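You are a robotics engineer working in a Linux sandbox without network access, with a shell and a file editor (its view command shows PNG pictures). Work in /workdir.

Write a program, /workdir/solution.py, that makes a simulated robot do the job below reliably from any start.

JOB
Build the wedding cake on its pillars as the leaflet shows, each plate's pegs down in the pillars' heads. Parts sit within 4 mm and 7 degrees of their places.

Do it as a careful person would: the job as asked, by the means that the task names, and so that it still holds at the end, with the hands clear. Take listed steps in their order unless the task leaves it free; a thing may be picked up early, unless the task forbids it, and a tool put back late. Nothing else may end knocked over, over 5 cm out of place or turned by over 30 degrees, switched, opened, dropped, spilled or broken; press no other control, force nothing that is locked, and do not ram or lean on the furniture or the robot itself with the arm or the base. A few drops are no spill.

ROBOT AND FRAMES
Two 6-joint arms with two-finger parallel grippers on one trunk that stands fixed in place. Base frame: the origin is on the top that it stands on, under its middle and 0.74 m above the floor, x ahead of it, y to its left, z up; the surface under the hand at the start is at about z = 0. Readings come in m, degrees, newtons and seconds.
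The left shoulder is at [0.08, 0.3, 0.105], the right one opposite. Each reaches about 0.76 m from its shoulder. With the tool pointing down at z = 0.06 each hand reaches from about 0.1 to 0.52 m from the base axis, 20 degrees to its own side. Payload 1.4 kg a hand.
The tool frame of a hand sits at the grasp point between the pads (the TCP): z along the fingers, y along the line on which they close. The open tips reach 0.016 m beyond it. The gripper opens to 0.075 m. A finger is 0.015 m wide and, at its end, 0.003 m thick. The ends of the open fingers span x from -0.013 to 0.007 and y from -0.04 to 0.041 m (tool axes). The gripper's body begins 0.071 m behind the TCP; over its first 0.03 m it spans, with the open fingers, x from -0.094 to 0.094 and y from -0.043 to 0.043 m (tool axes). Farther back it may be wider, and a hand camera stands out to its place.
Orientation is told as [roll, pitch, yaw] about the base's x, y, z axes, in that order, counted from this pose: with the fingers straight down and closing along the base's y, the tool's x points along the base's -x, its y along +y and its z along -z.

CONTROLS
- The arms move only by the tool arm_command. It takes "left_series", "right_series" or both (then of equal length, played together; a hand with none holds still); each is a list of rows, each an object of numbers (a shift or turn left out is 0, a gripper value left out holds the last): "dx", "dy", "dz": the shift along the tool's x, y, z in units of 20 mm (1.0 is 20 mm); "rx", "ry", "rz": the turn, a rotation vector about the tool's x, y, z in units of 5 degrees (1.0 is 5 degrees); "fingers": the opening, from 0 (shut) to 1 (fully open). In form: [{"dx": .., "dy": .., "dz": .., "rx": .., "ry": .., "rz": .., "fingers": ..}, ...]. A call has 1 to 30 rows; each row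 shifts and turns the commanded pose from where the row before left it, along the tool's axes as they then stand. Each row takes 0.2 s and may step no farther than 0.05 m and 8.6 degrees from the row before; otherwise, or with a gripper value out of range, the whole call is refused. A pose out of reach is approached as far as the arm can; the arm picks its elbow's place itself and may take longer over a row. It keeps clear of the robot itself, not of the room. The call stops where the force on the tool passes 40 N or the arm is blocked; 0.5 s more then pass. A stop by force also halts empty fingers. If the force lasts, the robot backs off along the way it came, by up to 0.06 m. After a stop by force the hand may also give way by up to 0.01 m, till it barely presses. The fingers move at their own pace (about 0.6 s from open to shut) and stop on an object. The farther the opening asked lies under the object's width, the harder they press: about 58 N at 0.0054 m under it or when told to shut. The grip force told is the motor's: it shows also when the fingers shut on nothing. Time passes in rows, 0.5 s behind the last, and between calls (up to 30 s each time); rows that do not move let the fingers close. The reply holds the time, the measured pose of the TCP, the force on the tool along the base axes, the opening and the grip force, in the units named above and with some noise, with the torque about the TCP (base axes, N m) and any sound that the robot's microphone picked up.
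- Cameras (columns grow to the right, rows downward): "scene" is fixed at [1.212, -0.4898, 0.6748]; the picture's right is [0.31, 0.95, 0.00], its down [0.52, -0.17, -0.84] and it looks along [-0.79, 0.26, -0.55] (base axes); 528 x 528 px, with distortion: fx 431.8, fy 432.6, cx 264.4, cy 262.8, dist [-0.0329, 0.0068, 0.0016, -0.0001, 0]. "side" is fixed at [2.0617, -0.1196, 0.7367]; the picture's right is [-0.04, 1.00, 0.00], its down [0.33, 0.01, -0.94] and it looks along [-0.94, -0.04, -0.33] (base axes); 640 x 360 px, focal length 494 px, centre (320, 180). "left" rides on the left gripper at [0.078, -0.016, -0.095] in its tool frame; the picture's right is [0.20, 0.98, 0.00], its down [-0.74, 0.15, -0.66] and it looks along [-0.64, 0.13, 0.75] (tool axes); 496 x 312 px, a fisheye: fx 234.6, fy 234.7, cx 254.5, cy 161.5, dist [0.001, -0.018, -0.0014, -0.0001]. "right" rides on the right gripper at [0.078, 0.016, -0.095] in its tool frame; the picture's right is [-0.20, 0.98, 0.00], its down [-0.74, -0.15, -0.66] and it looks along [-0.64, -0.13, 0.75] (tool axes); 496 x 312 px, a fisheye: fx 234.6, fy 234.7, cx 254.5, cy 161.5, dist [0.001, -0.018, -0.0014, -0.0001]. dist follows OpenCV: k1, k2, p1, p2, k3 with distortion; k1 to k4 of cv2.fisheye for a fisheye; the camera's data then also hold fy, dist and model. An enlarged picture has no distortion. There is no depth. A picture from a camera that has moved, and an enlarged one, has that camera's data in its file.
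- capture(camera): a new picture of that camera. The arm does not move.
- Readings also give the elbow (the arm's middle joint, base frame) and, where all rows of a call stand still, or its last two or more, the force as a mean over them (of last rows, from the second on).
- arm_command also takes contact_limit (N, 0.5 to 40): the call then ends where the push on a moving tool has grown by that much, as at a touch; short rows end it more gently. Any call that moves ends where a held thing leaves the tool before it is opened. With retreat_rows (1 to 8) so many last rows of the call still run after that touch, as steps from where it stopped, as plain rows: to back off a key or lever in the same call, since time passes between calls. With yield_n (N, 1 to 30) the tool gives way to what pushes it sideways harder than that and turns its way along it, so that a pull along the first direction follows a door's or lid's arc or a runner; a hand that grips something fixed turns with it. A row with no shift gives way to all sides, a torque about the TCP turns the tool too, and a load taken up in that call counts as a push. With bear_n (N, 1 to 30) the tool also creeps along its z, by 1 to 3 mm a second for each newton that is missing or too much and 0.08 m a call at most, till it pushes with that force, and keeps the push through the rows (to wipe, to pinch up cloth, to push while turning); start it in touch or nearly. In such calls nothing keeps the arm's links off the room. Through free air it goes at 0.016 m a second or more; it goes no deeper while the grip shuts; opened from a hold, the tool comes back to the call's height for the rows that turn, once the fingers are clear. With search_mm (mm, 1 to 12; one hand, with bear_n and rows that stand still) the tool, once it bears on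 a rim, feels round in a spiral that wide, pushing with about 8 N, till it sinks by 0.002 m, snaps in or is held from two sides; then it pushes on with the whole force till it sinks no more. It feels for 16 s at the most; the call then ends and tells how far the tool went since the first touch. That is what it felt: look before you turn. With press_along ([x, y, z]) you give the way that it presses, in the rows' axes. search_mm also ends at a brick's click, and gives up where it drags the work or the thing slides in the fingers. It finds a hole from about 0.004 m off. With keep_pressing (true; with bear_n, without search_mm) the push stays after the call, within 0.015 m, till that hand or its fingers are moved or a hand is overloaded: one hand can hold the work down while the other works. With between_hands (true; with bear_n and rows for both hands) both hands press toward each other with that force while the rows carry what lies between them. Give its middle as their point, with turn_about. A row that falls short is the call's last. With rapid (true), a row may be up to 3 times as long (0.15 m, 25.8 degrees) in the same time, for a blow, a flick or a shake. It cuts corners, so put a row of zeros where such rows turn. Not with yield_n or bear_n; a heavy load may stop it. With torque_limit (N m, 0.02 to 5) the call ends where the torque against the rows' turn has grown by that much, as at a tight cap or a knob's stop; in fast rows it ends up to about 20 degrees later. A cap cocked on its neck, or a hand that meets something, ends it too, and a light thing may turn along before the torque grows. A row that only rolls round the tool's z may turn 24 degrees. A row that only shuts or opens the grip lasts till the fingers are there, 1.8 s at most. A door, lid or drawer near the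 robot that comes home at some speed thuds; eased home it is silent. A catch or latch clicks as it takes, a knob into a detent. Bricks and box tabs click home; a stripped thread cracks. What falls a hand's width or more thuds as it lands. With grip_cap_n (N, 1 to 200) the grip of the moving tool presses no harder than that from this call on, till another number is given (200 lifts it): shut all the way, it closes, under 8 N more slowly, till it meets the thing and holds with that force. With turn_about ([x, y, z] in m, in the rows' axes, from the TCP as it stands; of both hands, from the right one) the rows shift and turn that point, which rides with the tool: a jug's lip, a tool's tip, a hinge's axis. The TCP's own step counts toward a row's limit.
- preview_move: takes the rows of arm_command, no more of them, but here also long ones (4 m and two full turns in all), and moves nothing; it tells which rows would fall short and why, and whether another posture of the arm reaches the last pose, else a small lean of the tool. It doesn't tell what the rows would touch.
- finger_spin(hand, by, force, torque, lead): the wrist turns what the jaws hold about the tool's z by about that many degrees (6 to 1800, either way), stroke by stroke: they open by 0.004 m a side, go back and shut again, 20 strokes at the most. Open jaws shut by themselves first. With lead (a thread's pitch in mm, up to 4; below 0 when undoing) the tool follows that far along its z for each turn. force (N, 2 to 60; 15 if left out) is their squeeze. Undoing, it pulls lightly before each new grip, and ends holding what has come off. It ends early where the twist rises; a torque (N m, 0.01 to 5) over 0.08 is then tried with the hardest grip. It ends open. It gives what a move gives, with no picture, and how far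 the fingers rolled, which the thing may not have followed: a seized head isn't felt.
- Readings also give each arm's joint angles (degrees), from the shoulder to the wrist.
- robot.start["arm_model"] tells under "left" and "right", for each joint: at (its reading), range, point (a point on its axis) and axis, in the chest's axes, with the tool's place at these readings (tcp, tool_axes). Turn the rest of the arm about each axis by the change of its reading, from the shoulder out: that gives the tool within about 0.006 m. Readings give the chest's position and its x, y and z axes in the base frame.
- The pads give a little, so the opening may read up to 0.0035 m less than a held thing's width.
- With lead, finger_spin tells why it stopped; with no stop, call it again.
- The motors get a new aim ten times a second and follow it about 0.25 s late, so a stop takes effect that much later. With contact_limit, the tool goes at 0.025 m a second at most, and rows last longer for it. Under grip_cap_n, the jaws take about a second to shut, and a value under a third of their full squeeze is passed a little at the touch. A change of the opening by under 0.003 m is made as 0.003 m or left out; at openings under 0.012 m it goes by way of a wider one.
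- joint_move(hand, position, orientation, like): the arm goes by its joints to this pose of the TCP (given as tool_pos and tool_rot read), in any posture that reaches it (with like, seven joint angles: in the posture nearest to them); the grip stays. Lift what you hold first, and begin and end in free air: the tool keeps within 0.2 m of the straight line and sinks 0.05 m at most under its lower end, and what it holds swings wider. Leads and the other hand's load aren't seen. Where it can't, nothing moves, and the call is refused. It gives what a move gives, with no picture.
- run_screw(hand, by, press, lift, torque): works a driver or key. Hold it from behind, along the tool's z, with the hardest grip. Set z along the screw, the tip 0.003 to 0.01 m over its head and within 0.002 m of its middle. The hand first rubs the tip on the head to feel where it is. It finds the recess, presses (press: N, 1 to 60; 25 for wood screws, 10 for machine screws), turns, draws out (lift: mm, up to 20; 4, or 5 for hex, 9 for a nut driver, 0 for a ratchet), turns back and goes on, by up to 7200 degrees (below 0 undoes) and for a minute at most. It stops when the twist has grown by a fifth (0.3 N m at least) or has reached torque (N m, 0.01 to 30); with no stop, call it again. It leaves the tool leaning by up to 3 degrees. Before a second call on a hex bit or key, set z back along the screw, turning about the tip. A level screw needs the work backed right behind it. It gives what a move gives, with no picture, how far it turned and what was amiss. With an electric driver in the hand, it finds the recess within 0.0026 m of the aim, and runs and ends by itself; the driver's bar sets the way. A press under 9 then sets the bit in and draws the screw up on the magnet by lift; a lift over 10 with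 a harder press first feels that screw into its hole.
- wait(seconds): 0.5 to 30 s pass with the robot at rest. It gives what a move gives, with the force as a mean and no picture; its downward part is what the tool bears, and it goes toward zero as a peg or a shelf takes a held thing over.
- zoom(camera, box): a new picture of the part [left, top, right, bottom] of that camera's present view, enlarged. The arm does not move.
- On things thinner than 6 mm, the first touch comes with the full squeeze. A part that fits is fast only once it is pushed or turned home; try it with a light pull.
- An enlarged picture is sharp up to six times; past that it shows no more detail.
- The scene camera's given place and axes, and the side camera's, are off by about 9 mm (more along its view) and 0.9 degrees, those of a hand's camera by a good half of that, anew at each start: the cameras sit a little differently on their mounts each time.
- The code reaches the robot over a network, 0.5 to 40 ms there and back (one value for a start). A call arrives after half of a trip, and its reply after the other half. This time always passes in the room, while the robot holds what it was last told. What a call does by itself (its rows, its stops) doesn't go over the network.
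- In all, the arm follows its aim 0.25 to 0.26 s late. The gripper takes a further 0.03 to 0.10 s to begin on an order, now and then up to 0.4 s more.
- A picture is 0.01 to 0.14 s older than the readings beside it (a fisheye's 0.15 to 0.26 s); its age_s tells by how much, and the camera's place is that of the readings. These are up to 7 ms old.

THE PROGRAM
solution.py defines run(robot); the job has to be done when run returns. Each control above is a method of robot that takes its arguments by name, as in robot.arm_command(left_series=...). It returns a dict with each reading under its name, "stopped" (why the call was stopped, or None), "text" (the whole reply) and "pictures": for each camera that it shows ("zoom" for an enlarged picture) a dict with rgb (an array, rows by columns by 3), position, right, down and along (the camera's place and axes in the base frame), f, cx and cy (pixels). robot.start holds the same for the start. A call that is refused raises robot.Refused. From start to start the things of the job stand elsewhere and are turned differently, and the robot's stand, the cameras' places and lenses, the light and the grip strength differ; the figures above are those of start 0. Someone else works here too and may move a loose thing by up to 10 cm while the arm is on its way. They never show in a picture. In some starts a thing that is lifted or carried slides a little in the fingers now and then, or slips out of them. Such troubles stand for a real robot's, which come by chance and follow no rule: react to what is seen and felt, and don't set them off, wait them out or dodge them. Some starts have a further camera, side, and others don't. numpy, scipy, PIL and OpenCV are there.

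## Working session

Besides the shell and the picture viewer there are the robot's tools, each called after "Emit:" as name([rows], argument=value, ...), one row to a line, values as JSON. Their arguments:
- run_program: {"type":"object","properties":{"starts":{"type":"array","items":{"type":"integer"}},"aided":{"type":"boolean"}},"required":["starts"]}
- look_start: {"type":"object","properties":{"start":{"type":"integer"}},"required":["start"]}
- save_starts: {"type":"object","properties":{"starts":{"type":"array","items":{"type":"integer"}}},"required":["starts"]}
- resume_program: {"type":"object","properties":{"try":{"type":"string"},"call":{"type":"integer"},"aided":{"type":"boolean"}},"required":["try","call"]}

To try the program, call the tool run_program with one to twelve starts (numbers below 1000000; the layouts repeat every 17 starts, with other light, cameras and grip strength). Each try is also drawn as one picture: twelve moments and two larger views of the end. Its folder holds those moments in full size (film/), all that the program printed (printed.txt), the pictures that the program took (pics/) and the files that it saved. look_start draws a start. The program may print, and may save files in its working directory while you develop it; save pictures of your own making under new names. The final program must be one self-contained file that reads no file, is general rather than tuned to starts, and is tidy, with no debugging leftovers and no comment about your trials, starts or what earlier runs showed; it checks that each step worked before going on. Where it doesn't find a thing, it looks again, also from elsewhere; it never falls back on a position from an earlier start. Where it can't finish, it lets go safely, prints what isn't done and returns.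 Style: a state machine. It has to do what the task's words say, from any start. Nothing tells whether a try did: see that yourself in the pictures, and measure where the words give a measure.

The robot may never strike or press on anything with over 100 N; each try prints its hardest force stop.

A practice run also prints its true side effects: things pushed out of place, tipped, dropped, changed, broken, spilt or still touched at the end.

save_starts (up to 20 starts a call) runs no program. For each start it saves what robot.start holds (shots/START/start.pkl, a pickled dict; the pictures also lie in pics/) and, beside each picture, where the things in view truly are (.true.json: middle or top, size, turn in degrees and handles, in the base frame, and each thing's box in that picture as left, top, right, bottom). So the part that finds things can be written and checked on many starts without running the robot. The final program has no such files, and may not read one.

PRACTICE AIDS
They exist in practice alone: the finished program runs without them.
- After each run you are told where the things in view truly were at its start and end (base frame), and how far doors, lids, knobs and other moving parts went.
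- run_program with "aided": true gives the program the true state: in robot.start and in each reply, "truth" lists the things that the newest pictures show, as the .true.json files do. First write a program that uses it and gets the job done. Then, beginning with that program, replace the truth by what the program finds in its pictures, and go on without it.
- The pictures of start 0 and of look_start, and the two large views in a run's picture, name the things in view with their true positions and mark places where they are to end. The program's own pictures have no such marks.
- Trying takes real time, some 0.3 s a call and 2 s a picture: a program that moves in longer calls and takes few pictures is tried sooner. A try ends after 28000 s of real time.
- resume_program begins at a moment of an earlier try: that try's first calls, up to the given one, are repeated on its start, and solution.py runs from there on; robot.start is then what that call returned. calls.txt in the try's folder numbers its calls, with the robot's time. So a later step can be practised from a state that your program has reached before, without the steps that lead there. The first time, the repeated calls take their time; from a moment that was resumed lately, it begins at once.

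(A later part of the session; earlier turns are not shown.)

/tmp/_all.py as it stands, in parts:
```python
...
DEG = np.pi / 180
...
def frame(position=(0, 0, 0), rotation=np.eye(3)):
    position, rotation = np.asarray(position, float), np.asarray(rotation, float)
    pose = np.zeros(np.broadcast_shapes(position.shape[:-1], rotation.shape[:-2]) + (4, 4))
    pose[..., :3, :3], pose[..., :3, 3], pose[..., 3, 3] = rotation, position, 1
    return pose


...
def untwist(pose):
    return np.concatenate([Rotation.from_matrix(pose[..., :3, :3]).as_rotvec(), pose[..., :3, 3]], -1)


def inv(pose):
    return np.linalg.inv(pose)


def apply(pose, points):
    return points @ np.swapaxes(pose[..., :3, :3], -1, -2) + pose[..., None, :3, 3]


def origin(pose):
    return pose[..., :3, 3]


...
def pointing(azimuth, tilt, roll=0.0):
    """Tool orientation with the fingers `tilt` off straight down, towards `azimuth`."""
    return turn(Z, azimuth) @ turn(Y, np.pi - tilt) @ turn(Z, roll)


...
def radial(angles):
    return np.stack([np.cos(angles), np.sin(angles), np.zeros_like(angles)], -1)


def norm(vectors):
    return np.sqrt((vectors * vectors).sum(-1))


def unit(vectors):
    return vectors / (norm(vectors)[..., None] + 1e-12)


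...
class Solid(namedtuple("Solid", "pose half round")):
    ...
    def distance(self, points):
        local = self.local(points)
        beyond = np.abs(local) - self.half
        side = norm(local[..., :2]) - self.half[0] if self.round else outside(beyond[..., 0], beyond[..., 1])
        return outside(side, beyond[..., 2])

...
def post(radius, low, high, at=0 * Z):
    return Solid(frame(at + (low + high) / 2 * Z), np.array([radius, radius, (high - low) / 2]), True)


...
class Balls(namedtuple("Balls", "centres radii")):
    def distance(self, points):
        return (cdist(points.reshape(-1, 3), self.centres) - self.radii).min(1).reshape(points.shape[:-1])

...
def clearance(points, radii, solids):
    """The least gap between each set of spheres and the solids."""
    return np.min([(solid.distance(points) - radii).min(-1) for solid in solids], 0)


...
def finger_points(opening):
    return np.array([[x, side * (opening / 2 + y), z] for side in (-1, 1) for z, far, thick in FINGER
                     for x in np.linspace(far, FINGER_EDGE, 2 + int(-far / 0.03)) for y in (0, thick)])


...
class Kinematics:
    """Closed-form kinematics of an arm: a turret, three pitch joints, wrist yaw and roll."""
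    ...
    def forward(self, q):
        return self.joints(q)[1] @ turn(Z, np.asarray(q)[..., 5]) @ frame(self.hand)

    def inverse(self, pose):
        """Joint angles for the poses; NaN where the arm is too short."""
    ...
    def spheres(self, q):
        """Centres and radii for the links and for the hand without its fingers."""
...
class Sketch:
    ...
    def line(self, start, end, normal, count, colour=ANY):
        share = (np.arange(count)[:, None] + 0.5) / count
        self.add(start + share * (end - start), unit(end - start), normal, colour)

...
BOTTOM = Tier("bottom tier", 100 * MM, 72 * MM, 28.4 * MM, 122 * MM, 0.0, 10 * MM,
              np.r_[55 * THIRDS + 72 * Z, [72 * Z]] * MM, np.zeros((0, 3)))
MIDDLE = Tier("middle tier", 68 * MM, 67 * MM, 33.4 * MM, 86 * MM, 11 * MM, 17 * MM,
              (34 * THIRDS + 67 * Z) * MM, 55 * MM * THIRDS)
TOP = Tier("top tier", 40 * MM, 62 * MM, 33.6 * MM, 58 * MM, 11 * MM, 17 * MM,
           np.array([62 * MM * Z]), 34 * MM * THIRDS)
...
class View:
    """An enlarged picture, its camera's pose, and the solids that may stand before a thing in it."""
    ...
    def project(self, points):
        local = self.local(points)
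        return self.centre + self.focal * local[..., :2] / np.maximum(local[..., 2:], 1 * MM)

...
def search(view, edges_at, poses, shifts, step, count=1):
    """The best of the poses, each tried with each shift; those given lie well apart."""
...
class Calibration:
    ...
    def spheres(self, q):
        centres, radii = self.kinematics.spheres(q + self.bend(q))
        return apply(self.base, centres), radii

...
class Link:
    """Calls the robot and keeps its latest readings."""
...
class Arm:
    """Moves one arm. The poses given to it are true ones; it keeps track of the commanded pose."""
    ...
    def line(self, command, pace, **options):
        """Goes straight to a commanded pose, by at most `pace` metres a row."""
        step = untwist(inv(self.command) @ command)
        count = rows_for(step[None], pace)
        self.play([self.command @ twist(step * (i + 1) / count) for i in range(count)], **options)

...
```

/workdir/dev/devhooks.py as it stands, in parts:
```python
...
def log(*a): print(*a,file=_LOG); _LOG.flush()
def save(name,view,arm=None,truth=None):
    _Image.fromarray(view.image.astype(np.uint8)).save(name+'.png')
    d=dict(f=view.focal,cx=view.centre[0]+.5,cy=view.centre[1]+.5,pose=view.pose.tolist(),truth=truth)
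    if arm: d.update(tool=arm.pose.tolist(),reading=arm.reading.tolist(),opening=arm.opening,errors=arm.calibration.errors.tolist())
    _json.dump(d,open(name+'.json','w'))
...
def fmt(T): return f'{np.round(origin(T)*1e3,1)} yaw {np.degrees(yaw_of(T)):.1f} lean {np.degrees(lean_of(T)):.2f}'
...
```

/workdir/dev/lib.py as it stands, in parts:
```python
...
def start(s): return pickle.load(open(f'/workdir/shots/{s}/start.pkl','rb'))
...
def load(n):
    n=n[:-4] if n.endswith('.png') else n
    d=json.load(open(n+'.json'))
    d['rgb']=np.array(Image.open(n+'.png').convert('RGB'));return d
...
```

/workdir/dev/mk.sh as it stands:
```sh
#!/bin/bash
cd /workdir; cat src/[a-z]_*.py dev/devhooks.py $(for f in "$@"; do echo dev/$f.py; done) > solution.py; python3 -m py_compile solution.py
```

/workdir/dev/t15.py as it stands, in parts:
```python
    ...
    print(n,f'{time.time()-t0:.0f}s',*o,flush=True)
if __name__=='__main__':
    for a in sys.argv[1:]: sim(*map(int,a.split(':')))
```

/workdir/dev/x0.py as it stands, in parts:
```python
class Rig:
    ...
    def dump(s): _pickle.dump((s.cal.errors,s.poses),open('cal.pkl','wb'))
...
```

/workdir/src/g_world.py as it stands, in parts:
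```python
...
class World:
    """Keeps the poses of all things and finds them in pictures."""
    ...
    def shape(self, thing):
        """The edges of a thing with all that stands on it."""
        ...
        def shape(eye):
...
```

View /tmp/a.png

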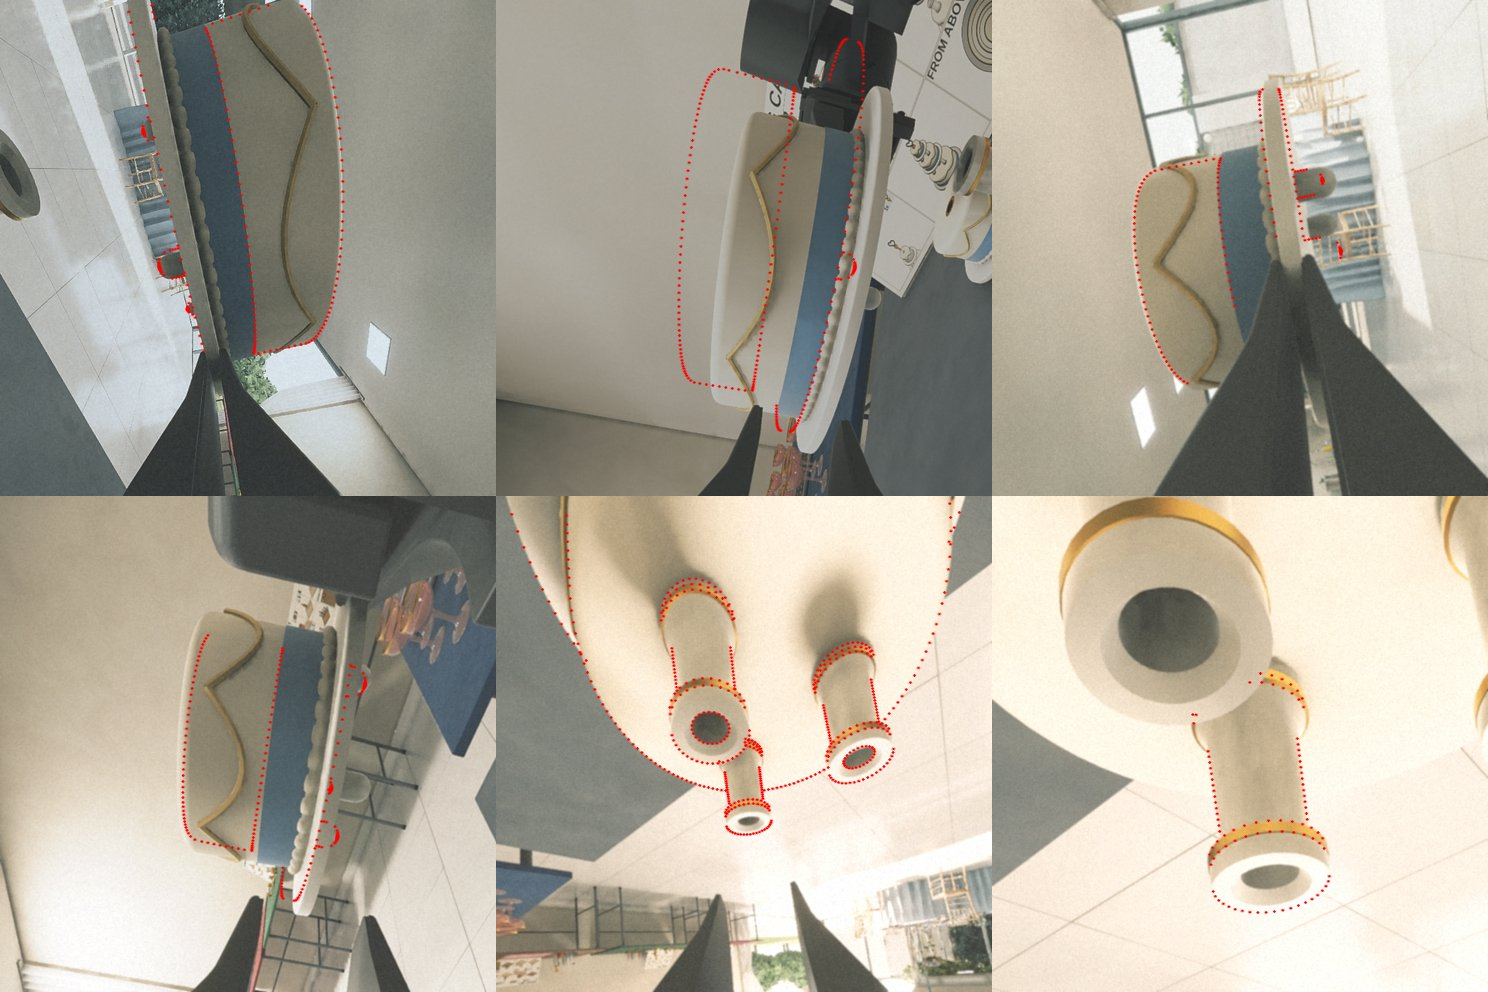

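```bash
cd /workdir/runs; for n in 0 1; do echo "### $n"; grep "calibrate_\|route left" 013_start$n/log.txt | awk '/left/{f=1} f' | head -42| cut -c1-200; done; tail -3 013_start9/calls.txt; ls 013_start9 | grep -v "^[0-9]"
```

```text
### 0
    route left 1 [  0. -20.  70.  65.  90.   0.]
   008_calibrate_bottom_tier_right s=0.78 n=452 [ 363.5 -162.1   -7.1] yaw 13.8 lean 2.40 d [-13.9 -14.6  -7.1] [-1.21  2.08  1.18] TRUE [-11.  -4.  -7.] yaw 133.0 tilt 0 
    fingers 009_calibrate_fingers 0.64 [-0.4 -4.4  1.6 -2.5  5.4  1.6]
   010_calibrate_bottom_tier_right s=0.83 n=434 [ 377.9 -146.8    0.1] yaw 12.9 lean 0.64 d [0.5 0.7 0.1] [-0.36  0.53  0.27] TRUE [ 2. 10.  0.] yaw 133.0 tilt 0 
    fingers 011_calibrate_fingers 0.9 [-3.3 -2.1 -7.4 -4.   3.6  5.4]
   012_calibrate_bottom_tier_right s=0.81 n=442 [ 377.4 -150.6   -2.1] yaw 12.9 lean 0.15 d [ 0.  -3.1 -2.1] [0.07 0.14 0.25] TRUE [ 2.  6. -2.] yaw 133.0 tilt 0 
    fingers 013_calibrate_fingers 0.94 [-2.6 -5.  -6.9 -4.   3.8  6.2]
   014_calibrate_bottom_tier_right s=0.83 n=368 [ 381.  -146.8    1.3] yaw 12.5 lean 0.59 d [3.6 0.7 1.3] [ 0.04 -0.59 -0.09] TRUE [ 5. 10.  1.] yaw 133.0 tilt 0 
   015_calibrate_bottom_tier_right s=0.75 n=387 [ 381.6 -146.3    2.1] yaw 12.9 lean 0.21 d [4.2 1.1 2.1] [-0.06  0.2   0.25] TRUE [ 6. 11.  2.] yaw 133.0 tilt 0 
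   016_calibrate_bottom_tier_right s=0.88 n=431 [ 378.9 -149.7   -1.8] yaw 12.6 lean 0.23 d [ 1.5 -2.3 -1.8] [ 0.16 -0.16 -0.02] TRUE [ 3.  7. -2.] yaw 133.0 tilt 0 
   017_calibrate_bottom_tier_right s=0.72 n=457 [ 376.9 -148.8   -0.1] yaw 12.5 lean 0.43 d [-0.5 -1.4 -0.1] [-0.39 -0.17 -0.1 ] TRUE [ 1.  8. -0.] yaw 133.0 tilt 0 
   018_calibrate_bottom_tier_right s=0.81 n=455 [ 378.  -148.3   -3. ] yaw 12.6 lean 0.21 d [ 0.6 -0.9 -3. ] [ 0.15  0.14 -0.02] TRUE [ 2.  9. -3.] yaw 133.0 tilt 0 
   019_calibrate_bottom_tier_scene s=0.85 n=471 [ 377.4 -147.5   -0.5] yaw 12.6 lean 0.11 d [-0.  -0.  -0.5] [ 0.06  0.09 -0.01] TRUE [ 1.  9. -0.] yaw 133.0 tilt 0 
    route left 1 [-50.  16.  81.  49.  99. -28.]
   020_calibrate_bottom_tier_left s=0.24 n=450 [ 420.7 -204.4   14.5] yaw 4.3 lean 12.32 d [ 42.8 -56.7  14.5] [ -5.14 -11.21  -8.86] TRUE [ 38. -44.  14.] yaw 133.0 tilt 0 
    fingers 021_calibrate_fingers 0.94 [ 2.6  4.   5.6  1.5 -4.4 -9. ]
    route left 1 [-41.  24.  73.  37. 124. 109.]
   022_calibrate_bottom_tier_left s=0.78 n=400 [ 385.1 -186.    28.5] yaw 14.4 lean 6.01 d [  7.2 -38.2  28.5] [-5.08 -3.21  1.68] TRUE [  7. -26.  28.] yaw 133.0 tilt 0 
    fingers 023_calibrate_fingers 0.76 [ 3.3  2.3  6.   1.3 -4.4 -9. ]
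    route left 1 [-29.  33.  72.  33. 160. -34.]
   024_calibrate_bottom_tier_left s=0.81 n=437 [ 376.2 -149.6   -2.3] yaw 13.5 lean 0.56 d [-1.8 -1.9 -2.3] [-0.2  -0.52  0.85] TRUE [-0.  8. -2.] yaw 133.0 tilt 0 
    fingers 025_calibrate_fingers 0.91 [ 3.4  5.2  5.7  1.3 -4.2 -9. ]
    route left 1 [-32.  12. 107.  -5. 140. -61.]
   026_calibrate_bottom_tier_left s=0.81 n=442 [ 374.8 -147.6   -1.5] yaw 12.1 lean 0.79 d [-3.2  0.1 -1.5] [ 0.73 -0.31 -0.52] TRUE [-1.  9. -1.] yaw 133.0 tilt 0 
    route left 2 [-33.  11. 112.  -9. 140.  98.]
   027_calibrate_bottom_tier_left s=0.82 n=399 [ 379.4 -148.9    0.9] yaw 12.6 lean 0.31 d [ 1.4 -1.2  0.9] [ 0.3  -0.09  0.01] TRUE [3. 8. 1.] yaw 133.0 tilt 0 
    route left 2 [-59.  -4. 130. -20.  76.  76.]
   028_calibrate_bottom_tier_left s=0.88 n=334 [ 378.8 -146.3    1.8] yaw 12.9 lean 0.66 d [0.8 1.5 1.8] [ 0.66 -0.09  0.27] TRUE [ 3. 10.  2.] yaw 133.0 tilt 0 
    route left 2 [-71.   2. 119.  -9.  46. -95.]
   029_calibrate_bottom_tier_left s=0.87 n=397 [ 376.6 -149.5   -0.5] yaw 12.8 lean 0.14 d [-1.4 -1.7 -0.5] [-0.05 -0.13  0.21] TRUE [ 0.  8. -0.] yaw 133.0 tilt 0 
    route left 1 [-50.  51.  27.  67.  87. -84.]
   030_calibrate_bottom_tier_left s=0.47 n=332 [ 383.8 -158.4   18.4] yaw 13.9 lean 4.27 d [  5.8 -10.6  18.4] [-1.5  -4.    1.23] TRUE [ 5. -0. 18.] yaw 133.0 tilt 0 
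    route left 1 [  0. -20.  70.  65.  90.   0.]
   031_calibrate_bottom_tier_scene s=0.86 n=471 [ 377.3 -147.5   -0.5] yaw 12.6 lean 0.11 d [-0.6  0.3 -0.5] [ 0.06  0.1  -0.  ] TRUE [ 1.  9. -1.] yaw 133.0 tilt 0 
    route left 2 [ -18.   47.   82.  -54.  166. -100.]
### 1
    route left 1 [  0. -20.  70.  65.  90.   0.]
   008_calibrate_bottom_tier_right s=0.74 n=455 [ 355.4 -139.4   -0.3] yaw 12.8 lean 1.51 d [ 8.5  0.  -0.3] [-1.5   0.16  2.15] TRUE [-3.  4. -0.] yaw 130.0 tilt 0 
   009_calibrate_bottom_tier_right s=0.70 n=323 [ 356.1 -141.3   -0.9] yaw 11.0 lean 0.84 d [ 9.2 -1.9 -0.9] [-0.8   0.25  0.31] TRUE [-3.  1. -1.] yaw 130.0 tilt 0 
    fingers 010_calibrate_fingers 0.8 [ 1.6 -7.3 -4.2 -6.6  3.1  9. ]
   011_calibrate_bottom_tier_right s=0.71 n=395 [ 347.9 -140.4    1.1] yaw 11.6 lean 0.71 d [ 1.1 -1.   1.1] [-0.44  0.56  0.91] TRUE [-11.   2.   1.] yaw 130.0 tilt 0 
    fingers 012_calibrate_fingers 0.83 [ 3.7 -8.9 -4.7 -6.1  3.3  8.6]
   013_calibrate_bottom_tier_right s=0.80 n=418 [ 347.7 -139.5   -0.9] yaw 9.8 lean 0.37 d [ 0.8 -0.  -0.9] [ 0.31 -0.2  -0.88] TRUE [-11.   2.  -1.] yaw 130.0 tilt 0 
    fingers 014_calibrate_fingers 0.83 [ 0.6 -7.9 -2.6 -6.5  2.8  8.3]
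   015_calibrate_bottom_tier_right s=0.66 n=445 [ 347.4 -138.9   -1. ] yaw 10.6 lean 0.28 d [ 0.5  0.5 -1. ] [ 0.09 -0.27 -0.07] TRUE [-12.   3.  -1.] yaw 130.0 tilt 0 
   016_calibrate_bottom_tier_right s=0.75 n=429 [ 344.5 -136.8   -0.6] yaw 11.1 lean 0.38 d [-2.4  2.7 -0.6] [0.36 0.1  0.4 ] TRUE [-14.   5.  -1.] yaw 130.0 tilt 0 
   017_calibrate_bottom_tier_right s=0.72 n=437 [ 346.9 -138.     0.1] yaw 10.6 lean 0.16 d [0.  1.4 0.1] [ 0.16  0.02 -0.06] TRUE [-12.   4.   0.] yaw 130.0 tilt 0 
   018_calibrate_bottom_tier_right s=0.78 n=329 [ 347.1 -138.6    0.4] yaw 11.0 lean 0.17 d [0.2 0.9 0.4] [0.11 0.13 0.28] TRUE [-12.   3.   0.] yaw 130.0 tilt 0 
   019_calibrate_bottom_tier_scene s=0.84 n=484 [ 347.  -139.4   -0.2] yaw 10.7 lean 0.10 d [ 0.1 -0.  -0.2] [ 0.04  0.09 -0.  ] TRUE [-12.   3.  -0.] yaw 130.0 tilt 0 
    route left 1 [-52.  10.  88.  48.  99. -27.]
   020_calibrate_bottom_tier_left s=0.16 n=455 [ 364.5 -170.1   15.1] yaw 1.1 lean 9.33 d [ 17.4 -30.5  15.1] [ 6.69 -6.51 -9.23] TRUE [  1. -32.  15.] yaw 130.0 tilt 0 
    fingers 021_calibrate_fingers 0.94 [ 1.8  1.5  2.8  0.5 -1.7 14.8]
    route left 1 [-30.  28.  79.  34. 160. -31.]
   022_calibrate_bottom_tier_left s=0.78 n=389 [ 367.9 -164.4   14.3] yaw 10.3 lean 7.58 d [ 20.7 -24.8  14.3] [-3.59 -6.68 -0.62] TRUE [  5. -20.  14.] yaw 130.0 tilt 0 
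    fingers 023_calibrate_fingers 0.88 [ 4.6  4.2  3.1  0.6 -1.3 14.8]
    route left 2 [ -54.   36.   53.   59.   75. -103.]
   024_calibrate_bottom_tier_left s=0.84 n=356 [ 353.4 -147.     5. ] yaw 11.3 lean 1.76 d [ 6.2 -7.5  5. ] [-1.22 -1.27  0.6 ] TRUE [-6. -4.  5.] yaw 130.0 tilt 0 
    fingers 025_calibrate_fingers 0.94 [ 6.5  7.3  3.3  0.5 -1.  14.9]
    route left 1 [-72.  25.  69.  56.  42.  29.]
   026_calibrate_bottom_tier_left s=0.71 n=329 [ 348.1 -135.6    4. ] yaw 11.2 lean 0.51 d [0.9 4.  4. ] [ 0.48 -0.17  0.55] TRUE [-11.   6.   4.] yaw 130.0 tilt 0 
    route left 1 [-55.  42.  31.  71.  85.  73.]
   027_calibrate_bottom_tier_left s=0.73 n=358 [ 351.4 -139.8    1.3] yaw 11.1 lean 0.51 d [ 4.2 -0.2  1.3] [-0.13  0.5   0.43] TRUE [-7.  2.  1.] yaw 130.0 tilt 0 
    route left 1 [-33.   6. 117.  -9. 141.  99.]
   028_calibrate_bottom_tier_left s=0.81 n=371 [ 350.5 -139.7    0.7] yaw 9.8 lean 0.50 d [ 3.3 -0.1  0.7] [ 0.48 -0.11 -0.9 ] TRUE [-9.  2.  1.] yaw 130.0 tilt 0 
    route left 2 [-44.  -6. 128. -16. 112. -74.]
   029_calibrate_bottom_tier_left s=0.78 n=426 [ 344.9 -140.3   -2.5] yaw 10.0 lean 0.77 d [-2.3 -0.7 -2.5] [ 0.74 -0.21 -0.66] TRUE [-14.   1.  -3.] yaw 130.0 tilt 0 
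    route left 2 [-61. -10. 135. -20.  76.  76.]
   030_calibrate_bottom_tier_left s=0.85 n=328 [ 347.9 -139.6    0.7] yaw 10.4 lean 0.26 d [ 0.7 -0.1  0.7] [ 0.26 -0.   -0.29] TRUE [-11.   2.   1.] yaw 130.0 tilt 0 
    route left 1 [  0. -20.  70.  65.  90.   0.]
   031_calibrate_bottom_tier_scene s=0.84 n=484 [ 347.  -139.5   -0.1] yaw 10.7 lean 0.09 d [-0.2  0.1 -0.1] [0.04 0.08 0.  ] TRUE [-12.   3.  -0.] yaw 130.0 tilt 0 
    route left 1 [-74.   0. 104.  39.  91.   4.]
    route left 1 [-58.  47.  28.  68.  90.   2.]
    route left 1 [  0. -20.  70.  65.  90.   0.]
    route left 2 [-12.  38.  97. -52. 157. -92.]
    route left 2 [-30.  27. 115. -62. 159. -92.]
    route left 1 [  0. -20.  70.  65.  90.   0.]
    route left 1 [-55.  17. 103. -35.  75. -92.]
91 127.2 s capture
92 127.2 s capture
93 127.2 s capture
calls.txt
film
film.png
log.txt
pics
printed.txt
solution.py
```

```bash
cd /workdir/runs; for n in 9 12; do grep "route" 013_start$n/log.txt | tail -1; done; python3 - <<'E'
import sys;sys.path.insert(0,'/workdir/dev')
from lib import *
s=start(9);print(s['arm_model']['right']['range']);print(s['text'][:1500])
E
grep -n "reach\|short" /workdir/dev/*.py | head
```

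```text
    route right 1 [ 36. -37. 130.  56.  92.   3.]
    route left 1 [-54. -31. 125.  59.  92.   2.]
[[-148.0, 173.0], [-88.0, 118.0], [0.0, 0.0], [2.0, 175.0], [-88.0, 88.0], [2.0, 178.0], [-118.0, 118.0]]
time: 0.0
left_tool_pos: [0.399, 0.2977, 0.1312]
left_tool_rot: [-0.2, -0.2, 0.0]
left_force: [-0.1, 0.2, 0.8]
left_torque: [-0.02, 0.02, 0.02]
left_grip_width: 0.075
left_finger_force: 0.0
left_joint angles: [0.3, 25.0, 0.0, 72.6, 82.3, 89.8, 0.3]
left_elbow: [0.191, 0.2989, 0.3439]
right_tool_pos: [0.3984, -0.2977, 0.1308]
right_tool_rot: [0.3, -0.2, -0.1]
right_force: [0.5, 0.1, -0.1]
right_torque: [-0.02, -0.03, -0.06]
right_grip_width: 0.075
right_finger_force: 0.1
right_joint angles: [0.2, 24.8, 0.0, 72.9, 82.1, 89.7, 0.3]
right_elbow: [0.191, -0.299, 0.3448]
chest position: [0.0001, -0.0, 0.105]
chest axes: [[1.0, 0.0, 0.0], [0.0, 1.0, 0.0], [0.0, 0.0, 1.0]]
/workdir/dev/base0.py:116:            if r['stopped'] or 'reach' in r['text']: print('STOP',r['stopped'],[l for l in r['text'].split('\n') if 'reach' in l])
/workdir/dev/e6.py:21:        F=fit([v],tier.edges,pose,[.1]*3+[.02]*3,reaches=(30,20,12,8,4,2));log('   scene',fmt(F.pose),round(F.support,2),'in tool',np.round(origin(inv(arm.pose)@F.pose@frame(.014*Z))*1e3,1),np.round(np.degrees(np.arcsin((inv(arm.pose)@F.pose)[[0,2],2])),1))
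/workdir/dev/e7.py:6:    P,r=arm_spheres(s.kin,q[ok]);others=[Post(np.array(u['centre'])+off,max(u['size'][:2])/2,0,u['foot_top_z'][1]) for n in('tall cake pillar','short cake pillar','rose posy','heart topper') for u in s.tr[n] if u is not t]
/workdir/dev/e7.py:36:    part(s,'short cake pillar',0,.064,0,35,None,20,'short')
/workdir/dev/fitparts.py:47:        G=dict(pc=15.6,pr=5.15,pt=2,sr=9.5,sr2=9.1,b0=2.2,b1=4.2,b2=6.7,b3=4.5,br=12,fr=11.8,fr0=11.8,bd=2.5,bore=5.8,z0=0);its=items('tall',56,'p')+items('short',40,'p');make=pillar
/workdir/dev/fitparts.py:57:        it[1]=fit(it[0],hid(make(G,it[2],None),it[2]),it[1],[.02,.02,.02,.002,.002,.002],reaches=(16,10,6)).pose
/workdir/dev/fitparts.py:59:    G=shapefit(its,make,G,keys,[.02,.02,.02,.002,.002,.002],reaches=(6,4,3,3,2,2,2,2),verbose=False);print({k:round(float(x),2) for k,x in G.items()})
/workdir/dev/shapefit.py:2:def shapefit(items,make,G,keys,spread,reaches=(10,6,4,3,2,2),verbose=True):
/workdir/dev/shapefit.py:4:    for reach in reaches:
/workdir/dev/shapefit.py:12:                off,s=v.nearest_edges(px,n,e.colours,reach);keep&=s>2
```

```bash
cd /workdir; cat > dev/t16.py <<'E'
from lib import *
def lpk(f):
    im,foc,c,pose,sol,P=pickle.load(open(f,'rb'))
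    v=View(dict(rgb=im,f=foc,cx=c[0]+.5,cy=c[1]+.5),pose);v.solids=[globals()[n](*s) for n,s in sol];return v,P
def unwrap(v,P,k):
    th=np.radians(np.arange(0,360,.25));z=np.arange(k.height+.002,k.deck-.002,-.00025)
    pts=(k.radius+.0005)*radial(th)[None]+z[:,None,None]*Z
    W=apply(P,pts.reshape(-1,3));u=v.project(W).reshape(len(z),len(th),2).astype(np.float32)
    im=cv2.remap(v.image,u,None,cv2.INTER_LINEAR)
    eye=origin(inv(P)@v.pose);face=(unit(eye-pts)*radial(th)).sum(-1)>0.1
    im=(im*face[...,None]).astype(np.uint8)
    for a in range(0,360,30): cv2.line(im,(a*4,0),(a*4,8),(255,0,0),1);cv2.putText(im,str(a),(a*4+2,14),0,.4,(255,0,0))
    return im
if __name__=='__main__':
    ims=[]
    for f in sys.argv[1:]:
        v,P=lpk(f);k=BOTTOM if 'bottom' in f else MIDDLE if 'middle' in f else TOP
        print(f,fmt(P));ims.append(unwrap(v,P,k))
    Image.fromarray(np.concatenate(ims)).save('/tmp/a.png')
E
R=runs/012_start13; python3 dev/t16.py $R/001*.pkl $R/002*.pkl $R/003*.pkl $R/110*.pkl $R/165*.pkl $R/177*.pkl
```

```text
runs/012_start13/001_begin_bottom_tier_scene.pkl [ 398.7 -132.9   -5.8] yaw 14.5 lean 1.12
runs/012_start13/002_begin_middle_tier_scene.pkl [ 599.9 -265.6    0.1] yaw 19.6 lean 1.25
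runs/012_start13/003_begin_top_tier_scene.pkl [ 446.2 -370.    -2.4] yaw 28.0 lean 1.25
runs/012_start13/110_pinch_middle_tier_right.pkl [ 583.2 -263.    -1.3] yaw 19.5 lean 0.43
runs/012_start13/165_pinch_top_tier_right.pkl [ 430.7 -367.3    0.1] yaw 28.0 lean 0.51
runs/012_start13/177_check_top_tier_left.pkl [ 385.3 -128.4  212.1] yaw 135.0 lean 0.59
```

View /tmp/a.png

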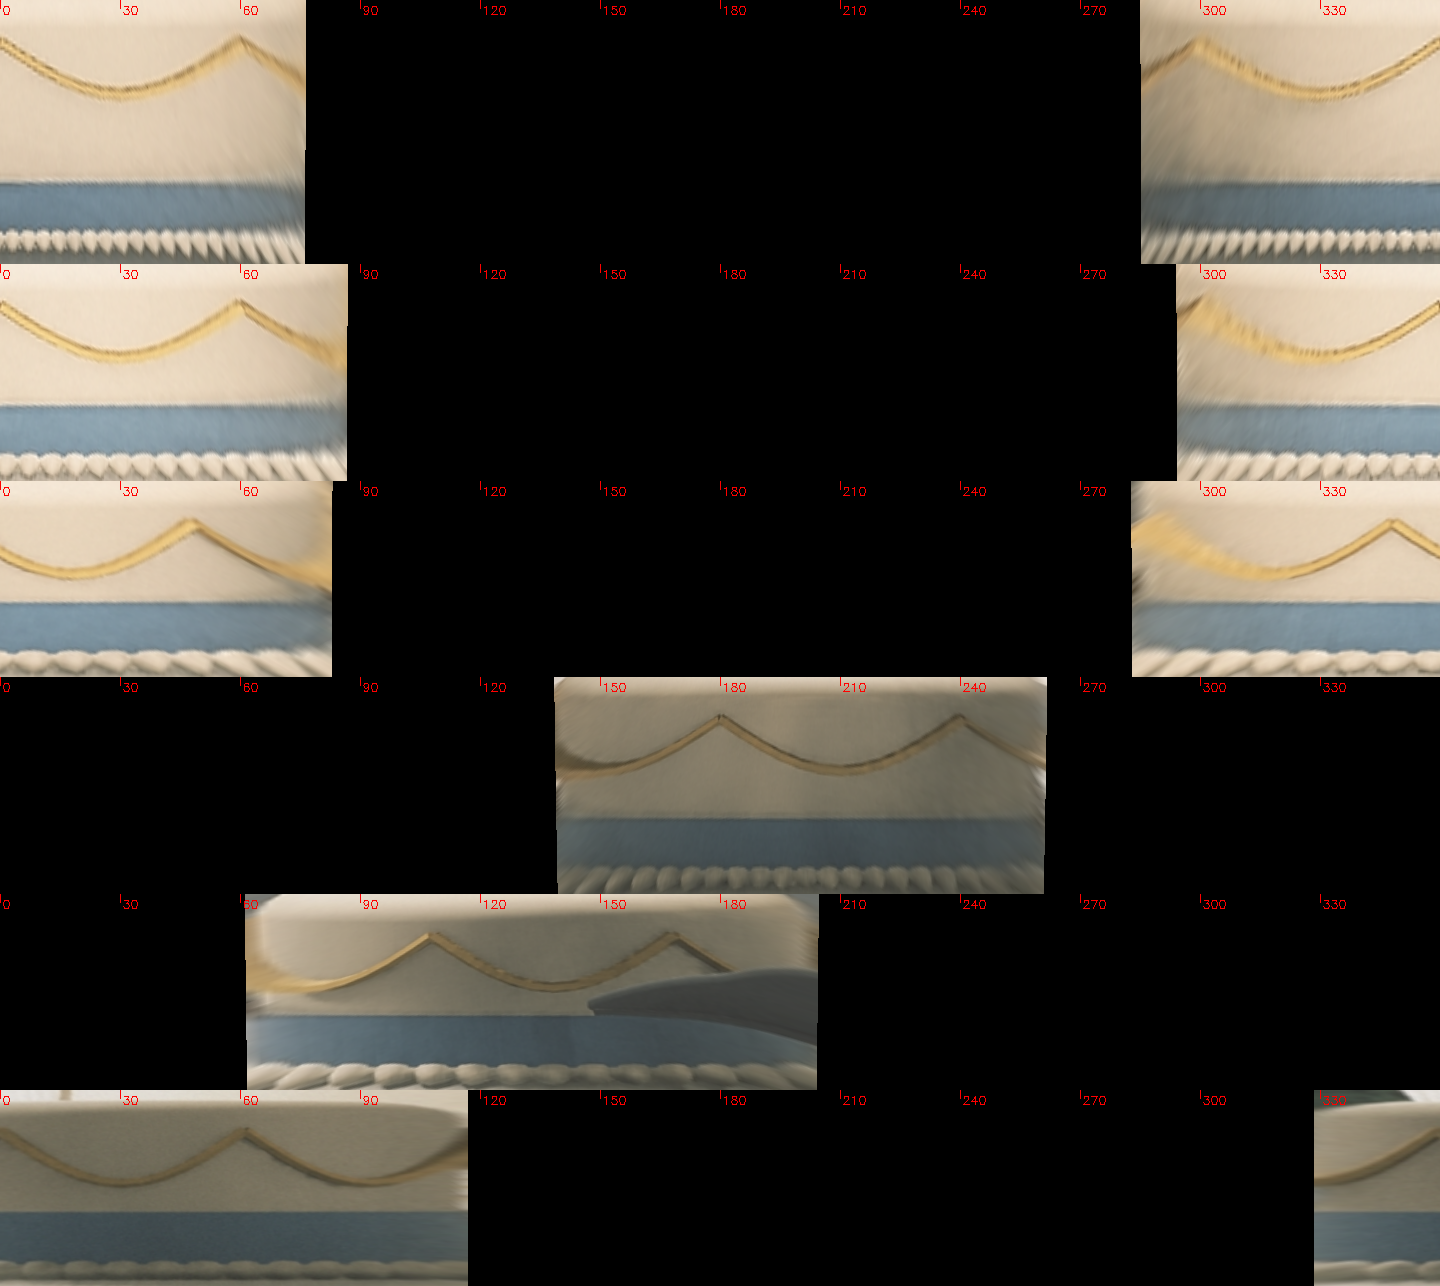

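```bash
cd /workdir; cat > dev/e8.py <<'E'
def run(robot):
    L=Link(robot);arm=Arm(L,'right');K=arm.kinematics;rng=np.random.default_rng(0);out=[]
    def rows(poses):
        o=[];c=arm.command
        for p in poses:
            s=untwist(inv(c)@p);o.append(dict(zip(("rx","ry","rz","dx","dy","dz"),map(float,np.r_[s[:3]/(5*DEG),s[3:]/.02]))));c=p
        return o
    for i in range(260):
        az=rng.uniform(-.2,.9);tilt=rng.uniform(0,95)*DEG;side=rng.uniform(-50,50)*DEG*(i%2);roll=rng.uniform(-100,100)*DEG*(i%3>0);z=rng.uniform(.02,.3)
        rs=np.linspace(.42,.13,30)
        P=frame(K.foot+rs[:,None]*radial(np.array(az))+z*Z)@pointing(az+side,tilt,roll)
        q=K.inverse(P);ok=np.nan_to_num(np.minimum(q-np.radians([-148,-88,2,-88,2,-118]),np.radians([148,118,175,88,178,118])-q).min(-1),nan=-1)>.02
        if not ok[0]: continue
        n=30 if ok.all() else ok.argmin()
        try: r=robot.preview_move(right_series=rows(P[:n]))
        except robot.Refused as e: log('refused',e);continue
        out.append((q[:n],r['text']))
        if len(out)<12: log(n,np.degrees(q[n-1]).round(),r['text'])
    _pickle.dump(out,open('pv.pkl','wb'))
E
dev/mk.sh e8
```

```text
(no output)
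```

Emit:
run_program(starts=[9], aided=true)

```text
start 9: the program ran to its end; ended at 4 s after 208 calls; force stops 0; side effects: none; picture: runs/014_start9/film.png
truly, at the start (base frame, m): bottom cake tier middle [0.412, -0.123, 0.036], turned 131.0 degrees; middle cake tier middle [0.602, -0.278, 0.034], turned 139.0 degrees; top cake tier middle [0.446, -0.407, 0.031], turned 114.0 degrees; tall cake pillar middle [0.258, 0.038, 0.048], turned -58.0 degrees; tall cake pillar middle [0.226, 0.088, 0.048], turned -58.0 degrees; tall cake pillar middle [0.194, 0.139, 0.048], turned -58.0 degrees; short cake pillar middle [0.308, 0.07, 0.04], turned -58.0 degrees; short cake pillar middle [0.276, 0.12, 0.04], turned -58.0 degrees; short cake pillar middle [0.244, 0.171, 0.04], turned -58.0 degrees; rose posy middle [0.222, -0.193, 0.04], turned -49.0 degrees; heart topper middle [0.162, -0.125, 0.048], turned 131.0 degrees; pillar block middle [0.251, 0.104, 0.016], turned 122.0 degrees; trimmings block middle [0.192, -0.159, 0.016], turned 131.0 degrees; leaflet middle [0.336, -0.629, 0.133], turned 121.0 degrees
truly, at the end (base frame, m): bottom cake tier middle [0.412, -0.123, 0.036], turned 131.0 degrees; middle cake tier middle [0.602, -0.278, 0.034], turned 139.0 degrees; top cake tier middle [0.446, -0.407, 0.031], turned 114.0 degrees; tall cake pillar middle [0.258, 0.038, 0.048], turned -58.0 degrees; tall cake pillar middle [0.226, 0.088, 0.048], turned -58.0 degrees; tall cake pillar middle [0.194, 0.139, 0.048], turned -58.0 degrees; short cake pillar middle [0.308, 0.07, 0.04], turned -58.0 degrees; short cake pillar middle [0.276, 0.12, 0.04], turned -58.0 degrees; short cake pillar middle [0.244, 0.171, 0.04],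 turned -58.0 degrees; rose posy middle [0.222, -0.193, 0.04], turned -49.0 degrees; heart topper middle [0.162, -0.125, 0.048], turned 131.0 degrees; pillar block middle [0.251, 0.104, 0.016], turned 122.0 degrees; trimmings block middle [0.192, -0.159, 0.016], turned 131.0 degrees; leaflet middle [0.336, -0.629, 0.133], turned 121.0 degrees
```

```bash
cd /workdir/runs/014*; cut -c1-600 log.txt | head -40
```

```text
27 [  3. -41. 104.  85.  39. -42.] every row is in reach
21 [-11. -87. 168.  17.  75.  -2.] every row is in reach
11 [-20.   1. 148. -85.  11.  63.] every row is in reach
30 [ 32. -55. 128.  70.  90.  -0.] every row is in reach
30 [-51. -31. 139.  79.  44. -14.] right hand would fall short: row 30 (row 30: the arm would meet the robot's body; short by 0.01 m and 0.0 degrees; no clear posture reaches the last pose from here; it does with the tool turned by [-11.0, 10.0, -1.0] degrees about the base axes)
30 [ 42. -53. 135.  68.  99. -18.] right hand would fall short: row 30 (row 30: the arm would meet the robot's body; short by 0.008 m and 0.0 degrees; no clear posture reaches the last pose from here; it does with the tool turned by [-12.0, 9.0, -4.0] degrees about the base axes)
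30 [ 71. -52. 140.  73. 102. -57.] every row is in reach
30 [ -29.  -78.  163.   68.   56. -102.] right hand would fall short: row 27, 28, 29, 30 (row 27: the arm would meet the robot's body; short by 0.005 m and 0.0 degrees; no clear posture reaches the last pose from here)
30 [ 14. -41. 136.  67.  90.  -0.] right hand would fall short: row 28, 29, 30 (row 28: the arm would meet the robot's body; short by 0.005 m and 0.0 degrees; no clear posture reaches the last pose from here; it does with the tool turned by [-14.0, -3.0, -5.0] degrees about the base axes)
30 [ 32. -45. 149.  62.  77. -68.] right hand would fall short: row 29, 30 (row 29: the arm would meet the robot's body; short by 0.005 m and 0.0 degrees; no clear posture reaches the last pose from here; it does with the tool turned by [-3.0, 14.0, 4.0] degrees about the base axes)
11 [ 12. -26. 174. -56.  74.  90.] every row is in reach
```

```bash
cd /workdir; cat > dev/t17.py <<'E'
from lib import *
import re,collections
out=pickle.load(open(glob.glob('runs/014*/pv.pkl')[0],'rb'));s=start(9);K=Kinematics(s['arm_model']['right'],np.array(s['chest position']));print(K.foot,K.shoulder,K.lengths)
Q=[];B=[];why=collections.Counter()
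for q,t in out:
    m=re.search(r'row ([\d, ]+) \(row \d+: ([^;]*)',t);bad=np.zeros(len(q),bool)
    if m:
        why[m[2]]+=1;f=int(m[1].split(',')[0])-1
        if f==0 or 'body' not in m[2]: print(np.degrees(q[f]).round(),t[:150]);continue
        bad[f]=True;q,bad=q[:f+1],bad[:f+1]
    Q.append(q);B.append(bad)
print(why);Q=np.concatenate(Q);B=np.concatenate(B)
C,r=K.spheres(Q);C,r=C[:,9:],r[9:];F=apply(K.forward(Q),finger_points(.075));C=np.concatenate([C,F],1);r=np.r_[r,np.zeros(F.shape[1])]
for rad,h in [(.04,.105),(.05,.105),(.05,.14),(.06,.14),(.05,.17)]:
    g=clearance(C,r,[post(rad,0,h,K.foot)]);print(rad,h,np.percentile(g[B],[0,10,50,90,100])*1e3,'ok min',np.percentile(g[~B],[0,.5,2])*1e3)
d=post(.05,0,.14,K.foot).distance(C)-r;g=d.min(1)
for i in np.where(B)[0]:
    j=d[i].argmin();print(np.degrees(Q[i]).round(),round(g[i]*1e3),j,round(norm(C[i,j,:2]-K.foot[:2])*1e3),round(C[i,j,2]*1e3),'mast',round(clearance(C[i],r,[World.MAST])*1e3))
E
python3 dev/t17.py | head -90
```

```text
[ 0.0601 -0.3     0.    ] [0.02  0.105] [0.264  0.2523 0.074 ]
[  96.  -86.  168.  -42.  174. -113.] right hand would fall short: row 26 (row 26: joint 2 at its end (1 is at the shoulder); short by 0.005 m and 0.0 degrees; another posture of the arm r
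[-12.   7. 151.  21.   3. -29.] right hand would fall short: row 20, 24, 25, 26, 27, 28, 29, 30 (row 20: joint 5 at its end (1 is at the shoulder); short by 0.006 m and 0.0 degrees; 
[-40. -32. 152.  60.   5. -83.] right hand would fall short: row 23 (row 23: the arm can't take that pose from this posture; short by 0.005 m and 0.0 degrees; another posture of the 
[ 64. -29. 138.  70. 177.  41.] right hand would fall short: row 23 (row 23: joint 5 at its end (1 is at the shoulder); short by 0.005 m and 0.0 degrees; another posture of the arm r
Counter({"the arm would meet the robot's body": 60, 'joint 5 at its end (1 is at the shoulder)': 2, 'joint 2 at its end (1 is at the shoulder)': 1, "the arm can't take that pose from this posture": 1})
0.04 0.105 [-5.731   8.7242 19.8442 41.3453 71.8724] ok min [ 3.863  23.3317 35.3469]
0.05 0.105 [-15.731    0.1241  11.486   36.7602  71.1867] ok min [-6.137  14.0095 26.7174]
0.05 0.14 [-15.731   -8.3137   3.7796  15.9466  36.8724] ok min [-6.137   3.8742 14.1485]
0.06 0.14 [-25.731  -15.4035  -6.1205  11.5034  36.8724] ok min [-16.137   -3.6759   6.2181]
0.05 0.17 [-28.4747 -18.2328  -1.1238  12.2031  30.2997] ok min [-28.4747 -12.9266   2.1974]
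[-51. -31. 139.  79.  44. -14.] 28 103 78 125 mast 211
[ 42. -53. 135.  68.  99. -18.] 17 43 31 179 mast 155
[-16. -70. 165.  52.  62. -89.] 1 40 68 166 mast 210
[ 14. -36. 134.  64.  90.  -0.] 14 43 39 176 mast 216
[ 32. -42. 148.  60.  77. -68.] 14 159 64 106 mast 144
[-13. -52. 144.  69.  79.  55.] -3 103 46 137 mast 152
[ 10. -45. 146.  38.  90.  -0.] 6 43 78 116 mast 227
[ 20. -61. 154.  35.  86.   9.] 4 43 76 101 mast 189
[-11. -41. 141.  45.  90.  -0.] -1 43 71 135 mast 251
[ -0. -39. 154.  29.  90.  -0.] 8 43 80 78 mast 242
[ -8. -73. 163.  54.  63.  25.] -4 45 53 129 mast 141
[ 50. -33. 160.  34. 139.  47.] 30 43 102 18 mast 122
[ 26. -33. 147.  42.  75. -30.] 9 43 81 100 mast 178
[ 45. -68. 136.  57.  90.  -0.] 7 43 23 169 mast 143
[-29. -32. 144.  81.  41.  -8.] 4 103 54 117 mast 184
[ 48. -29. 139.  51.  90.  -0.] -5 43 67 138 mast 134
[ 40. -58. 169.  13.  90.  -0.] 14 43 86 29 mast 156
[ -7. -30. 147.  54.  16. -54.] 7 43 79 83 mast 176
[ 66. -62. 160.  39. 109. -29.] -2 43 70 86 mast 101
[ 33. -84. 156.  28.  90.  -0.] 11 43 83 115 mast 172
[ 27. -54. 153.  32.  90.  -0.] 4 43 76 94 mast 194
[ 31. -45. 150.  42.  62. -35.] 5 43 77 93 mast 128
[ 81. -64. 140.  66. 138.  44.] -8 43 64 138 mast 123
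[ 17. -62. 170.  38. 130. 106.] -2 41 74 157 mast 206
[ 12. -50. 152.  33.  90.  -0.] 4 43 76 97 mast 224
[ 25. -86. 173.  28. 112.  88.] 1 41 53 172 mast 148
[ 42. -43. 145.  67.  90. -99.] 12 153 62 127 mast 153
[ 88. -40. 149.  81. 165. 100.] 21 33 71 143 mast 58
[ 50. -23. 138.  58.  90.  -0.] -9 43 55 151 mast 128
[ 42. -43. 133.  68. 119.   9.] 16 43 24 178 mast 157
[ 80. -62. 169.  34. 111. -70.] 7 41 77 167 mast 93
[ 11. -31. 142.  46.  91.  -4.] -3 43 69 125 mast 233
[-66. -23. 138.  82.  21. -30.] 37 43 40 199 mast 236
[ -4. -76. 165.  32.  90.  -0.] -14 43 58 51 mast 236
[ 44.  -9. 144.  47. 148.  14.] 2 43 74 91 mast 156
[ -0. -51. 142.  44.  90.  -0.] -5 43 67 139 mast 236
[ 19. -68. 169.  27.  90.  -0.] -16 43 56 30 mast 208
[ 31. -69. 157.  54. 140.  44.] 2 43 74 69 mast 171
[ 41. -77. 143.  41.  90.  -0.] -7 43 56 154 mast 154
[ 76. -45. 146.  56. 139.  39.] 3 43 75 98 mast 63
[ 75. -71. 152.  40. 112. -28.] 2 43 74 124 mast 86
[ 26. -38. 156.  28.  93.   5.] 5 43 77 68 mast 198
[  6. -77. 137.  53.  90.  -0.] 4 43 26 166 mast 217
[ 11. -71. 168.  28.  89.  -0.] -16 43 56 34 mast 222
[ 35. -52. 162.  20.  90.  -0.] 13 43 85 56 mast 171
[  5. -84. 153.  33. 105. -10.] -3 43 69 123 mast 209
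[ 34. -57. 145.  38.  90.  -0.] 4 43 76 131 mast 172
[ 21. -63. 152.  33.  90.   1.] 5 43 77 109 mast 207
[105. -61. 159.  71. 152.  -1.] -3 47 54 139 mast 97
[ 21. -55. 140.  47.  90.  -0.] -10 43 57 150 mast 204
[ 80. -83. 159.  34. 132.  13.] 10 43 82 90 mast 131
[ 23. -34. 149.  59.  91. -62.] 11 159 61 99 mast 183
[ 41. -41. 147.  36.  90.  -0.] 7 43 79 107 mast 155
[-10. -24. 142.  47.  89.  -4.] -4 43 68 122 mast 256
[ 26. -48. 149.  49. 101.  19.] -7 43 65 111 mast 179
[ 65. -25. 155.  22. 127.   1.] 16 43 88 54 mast 75
[ 22. -58. 138.  60.  88.   4.] 2 43 33 164 mast 187
[ 30. -77. 159.  49.  70. -44.] -3 43 69 73 mast 127
[-62. -56. 160.  83.  23. -12.] -6 38 70 156 mast 134
[ 24. -17. 138.  57.  90.  -0.] -9 43 62 145 mast 197
```

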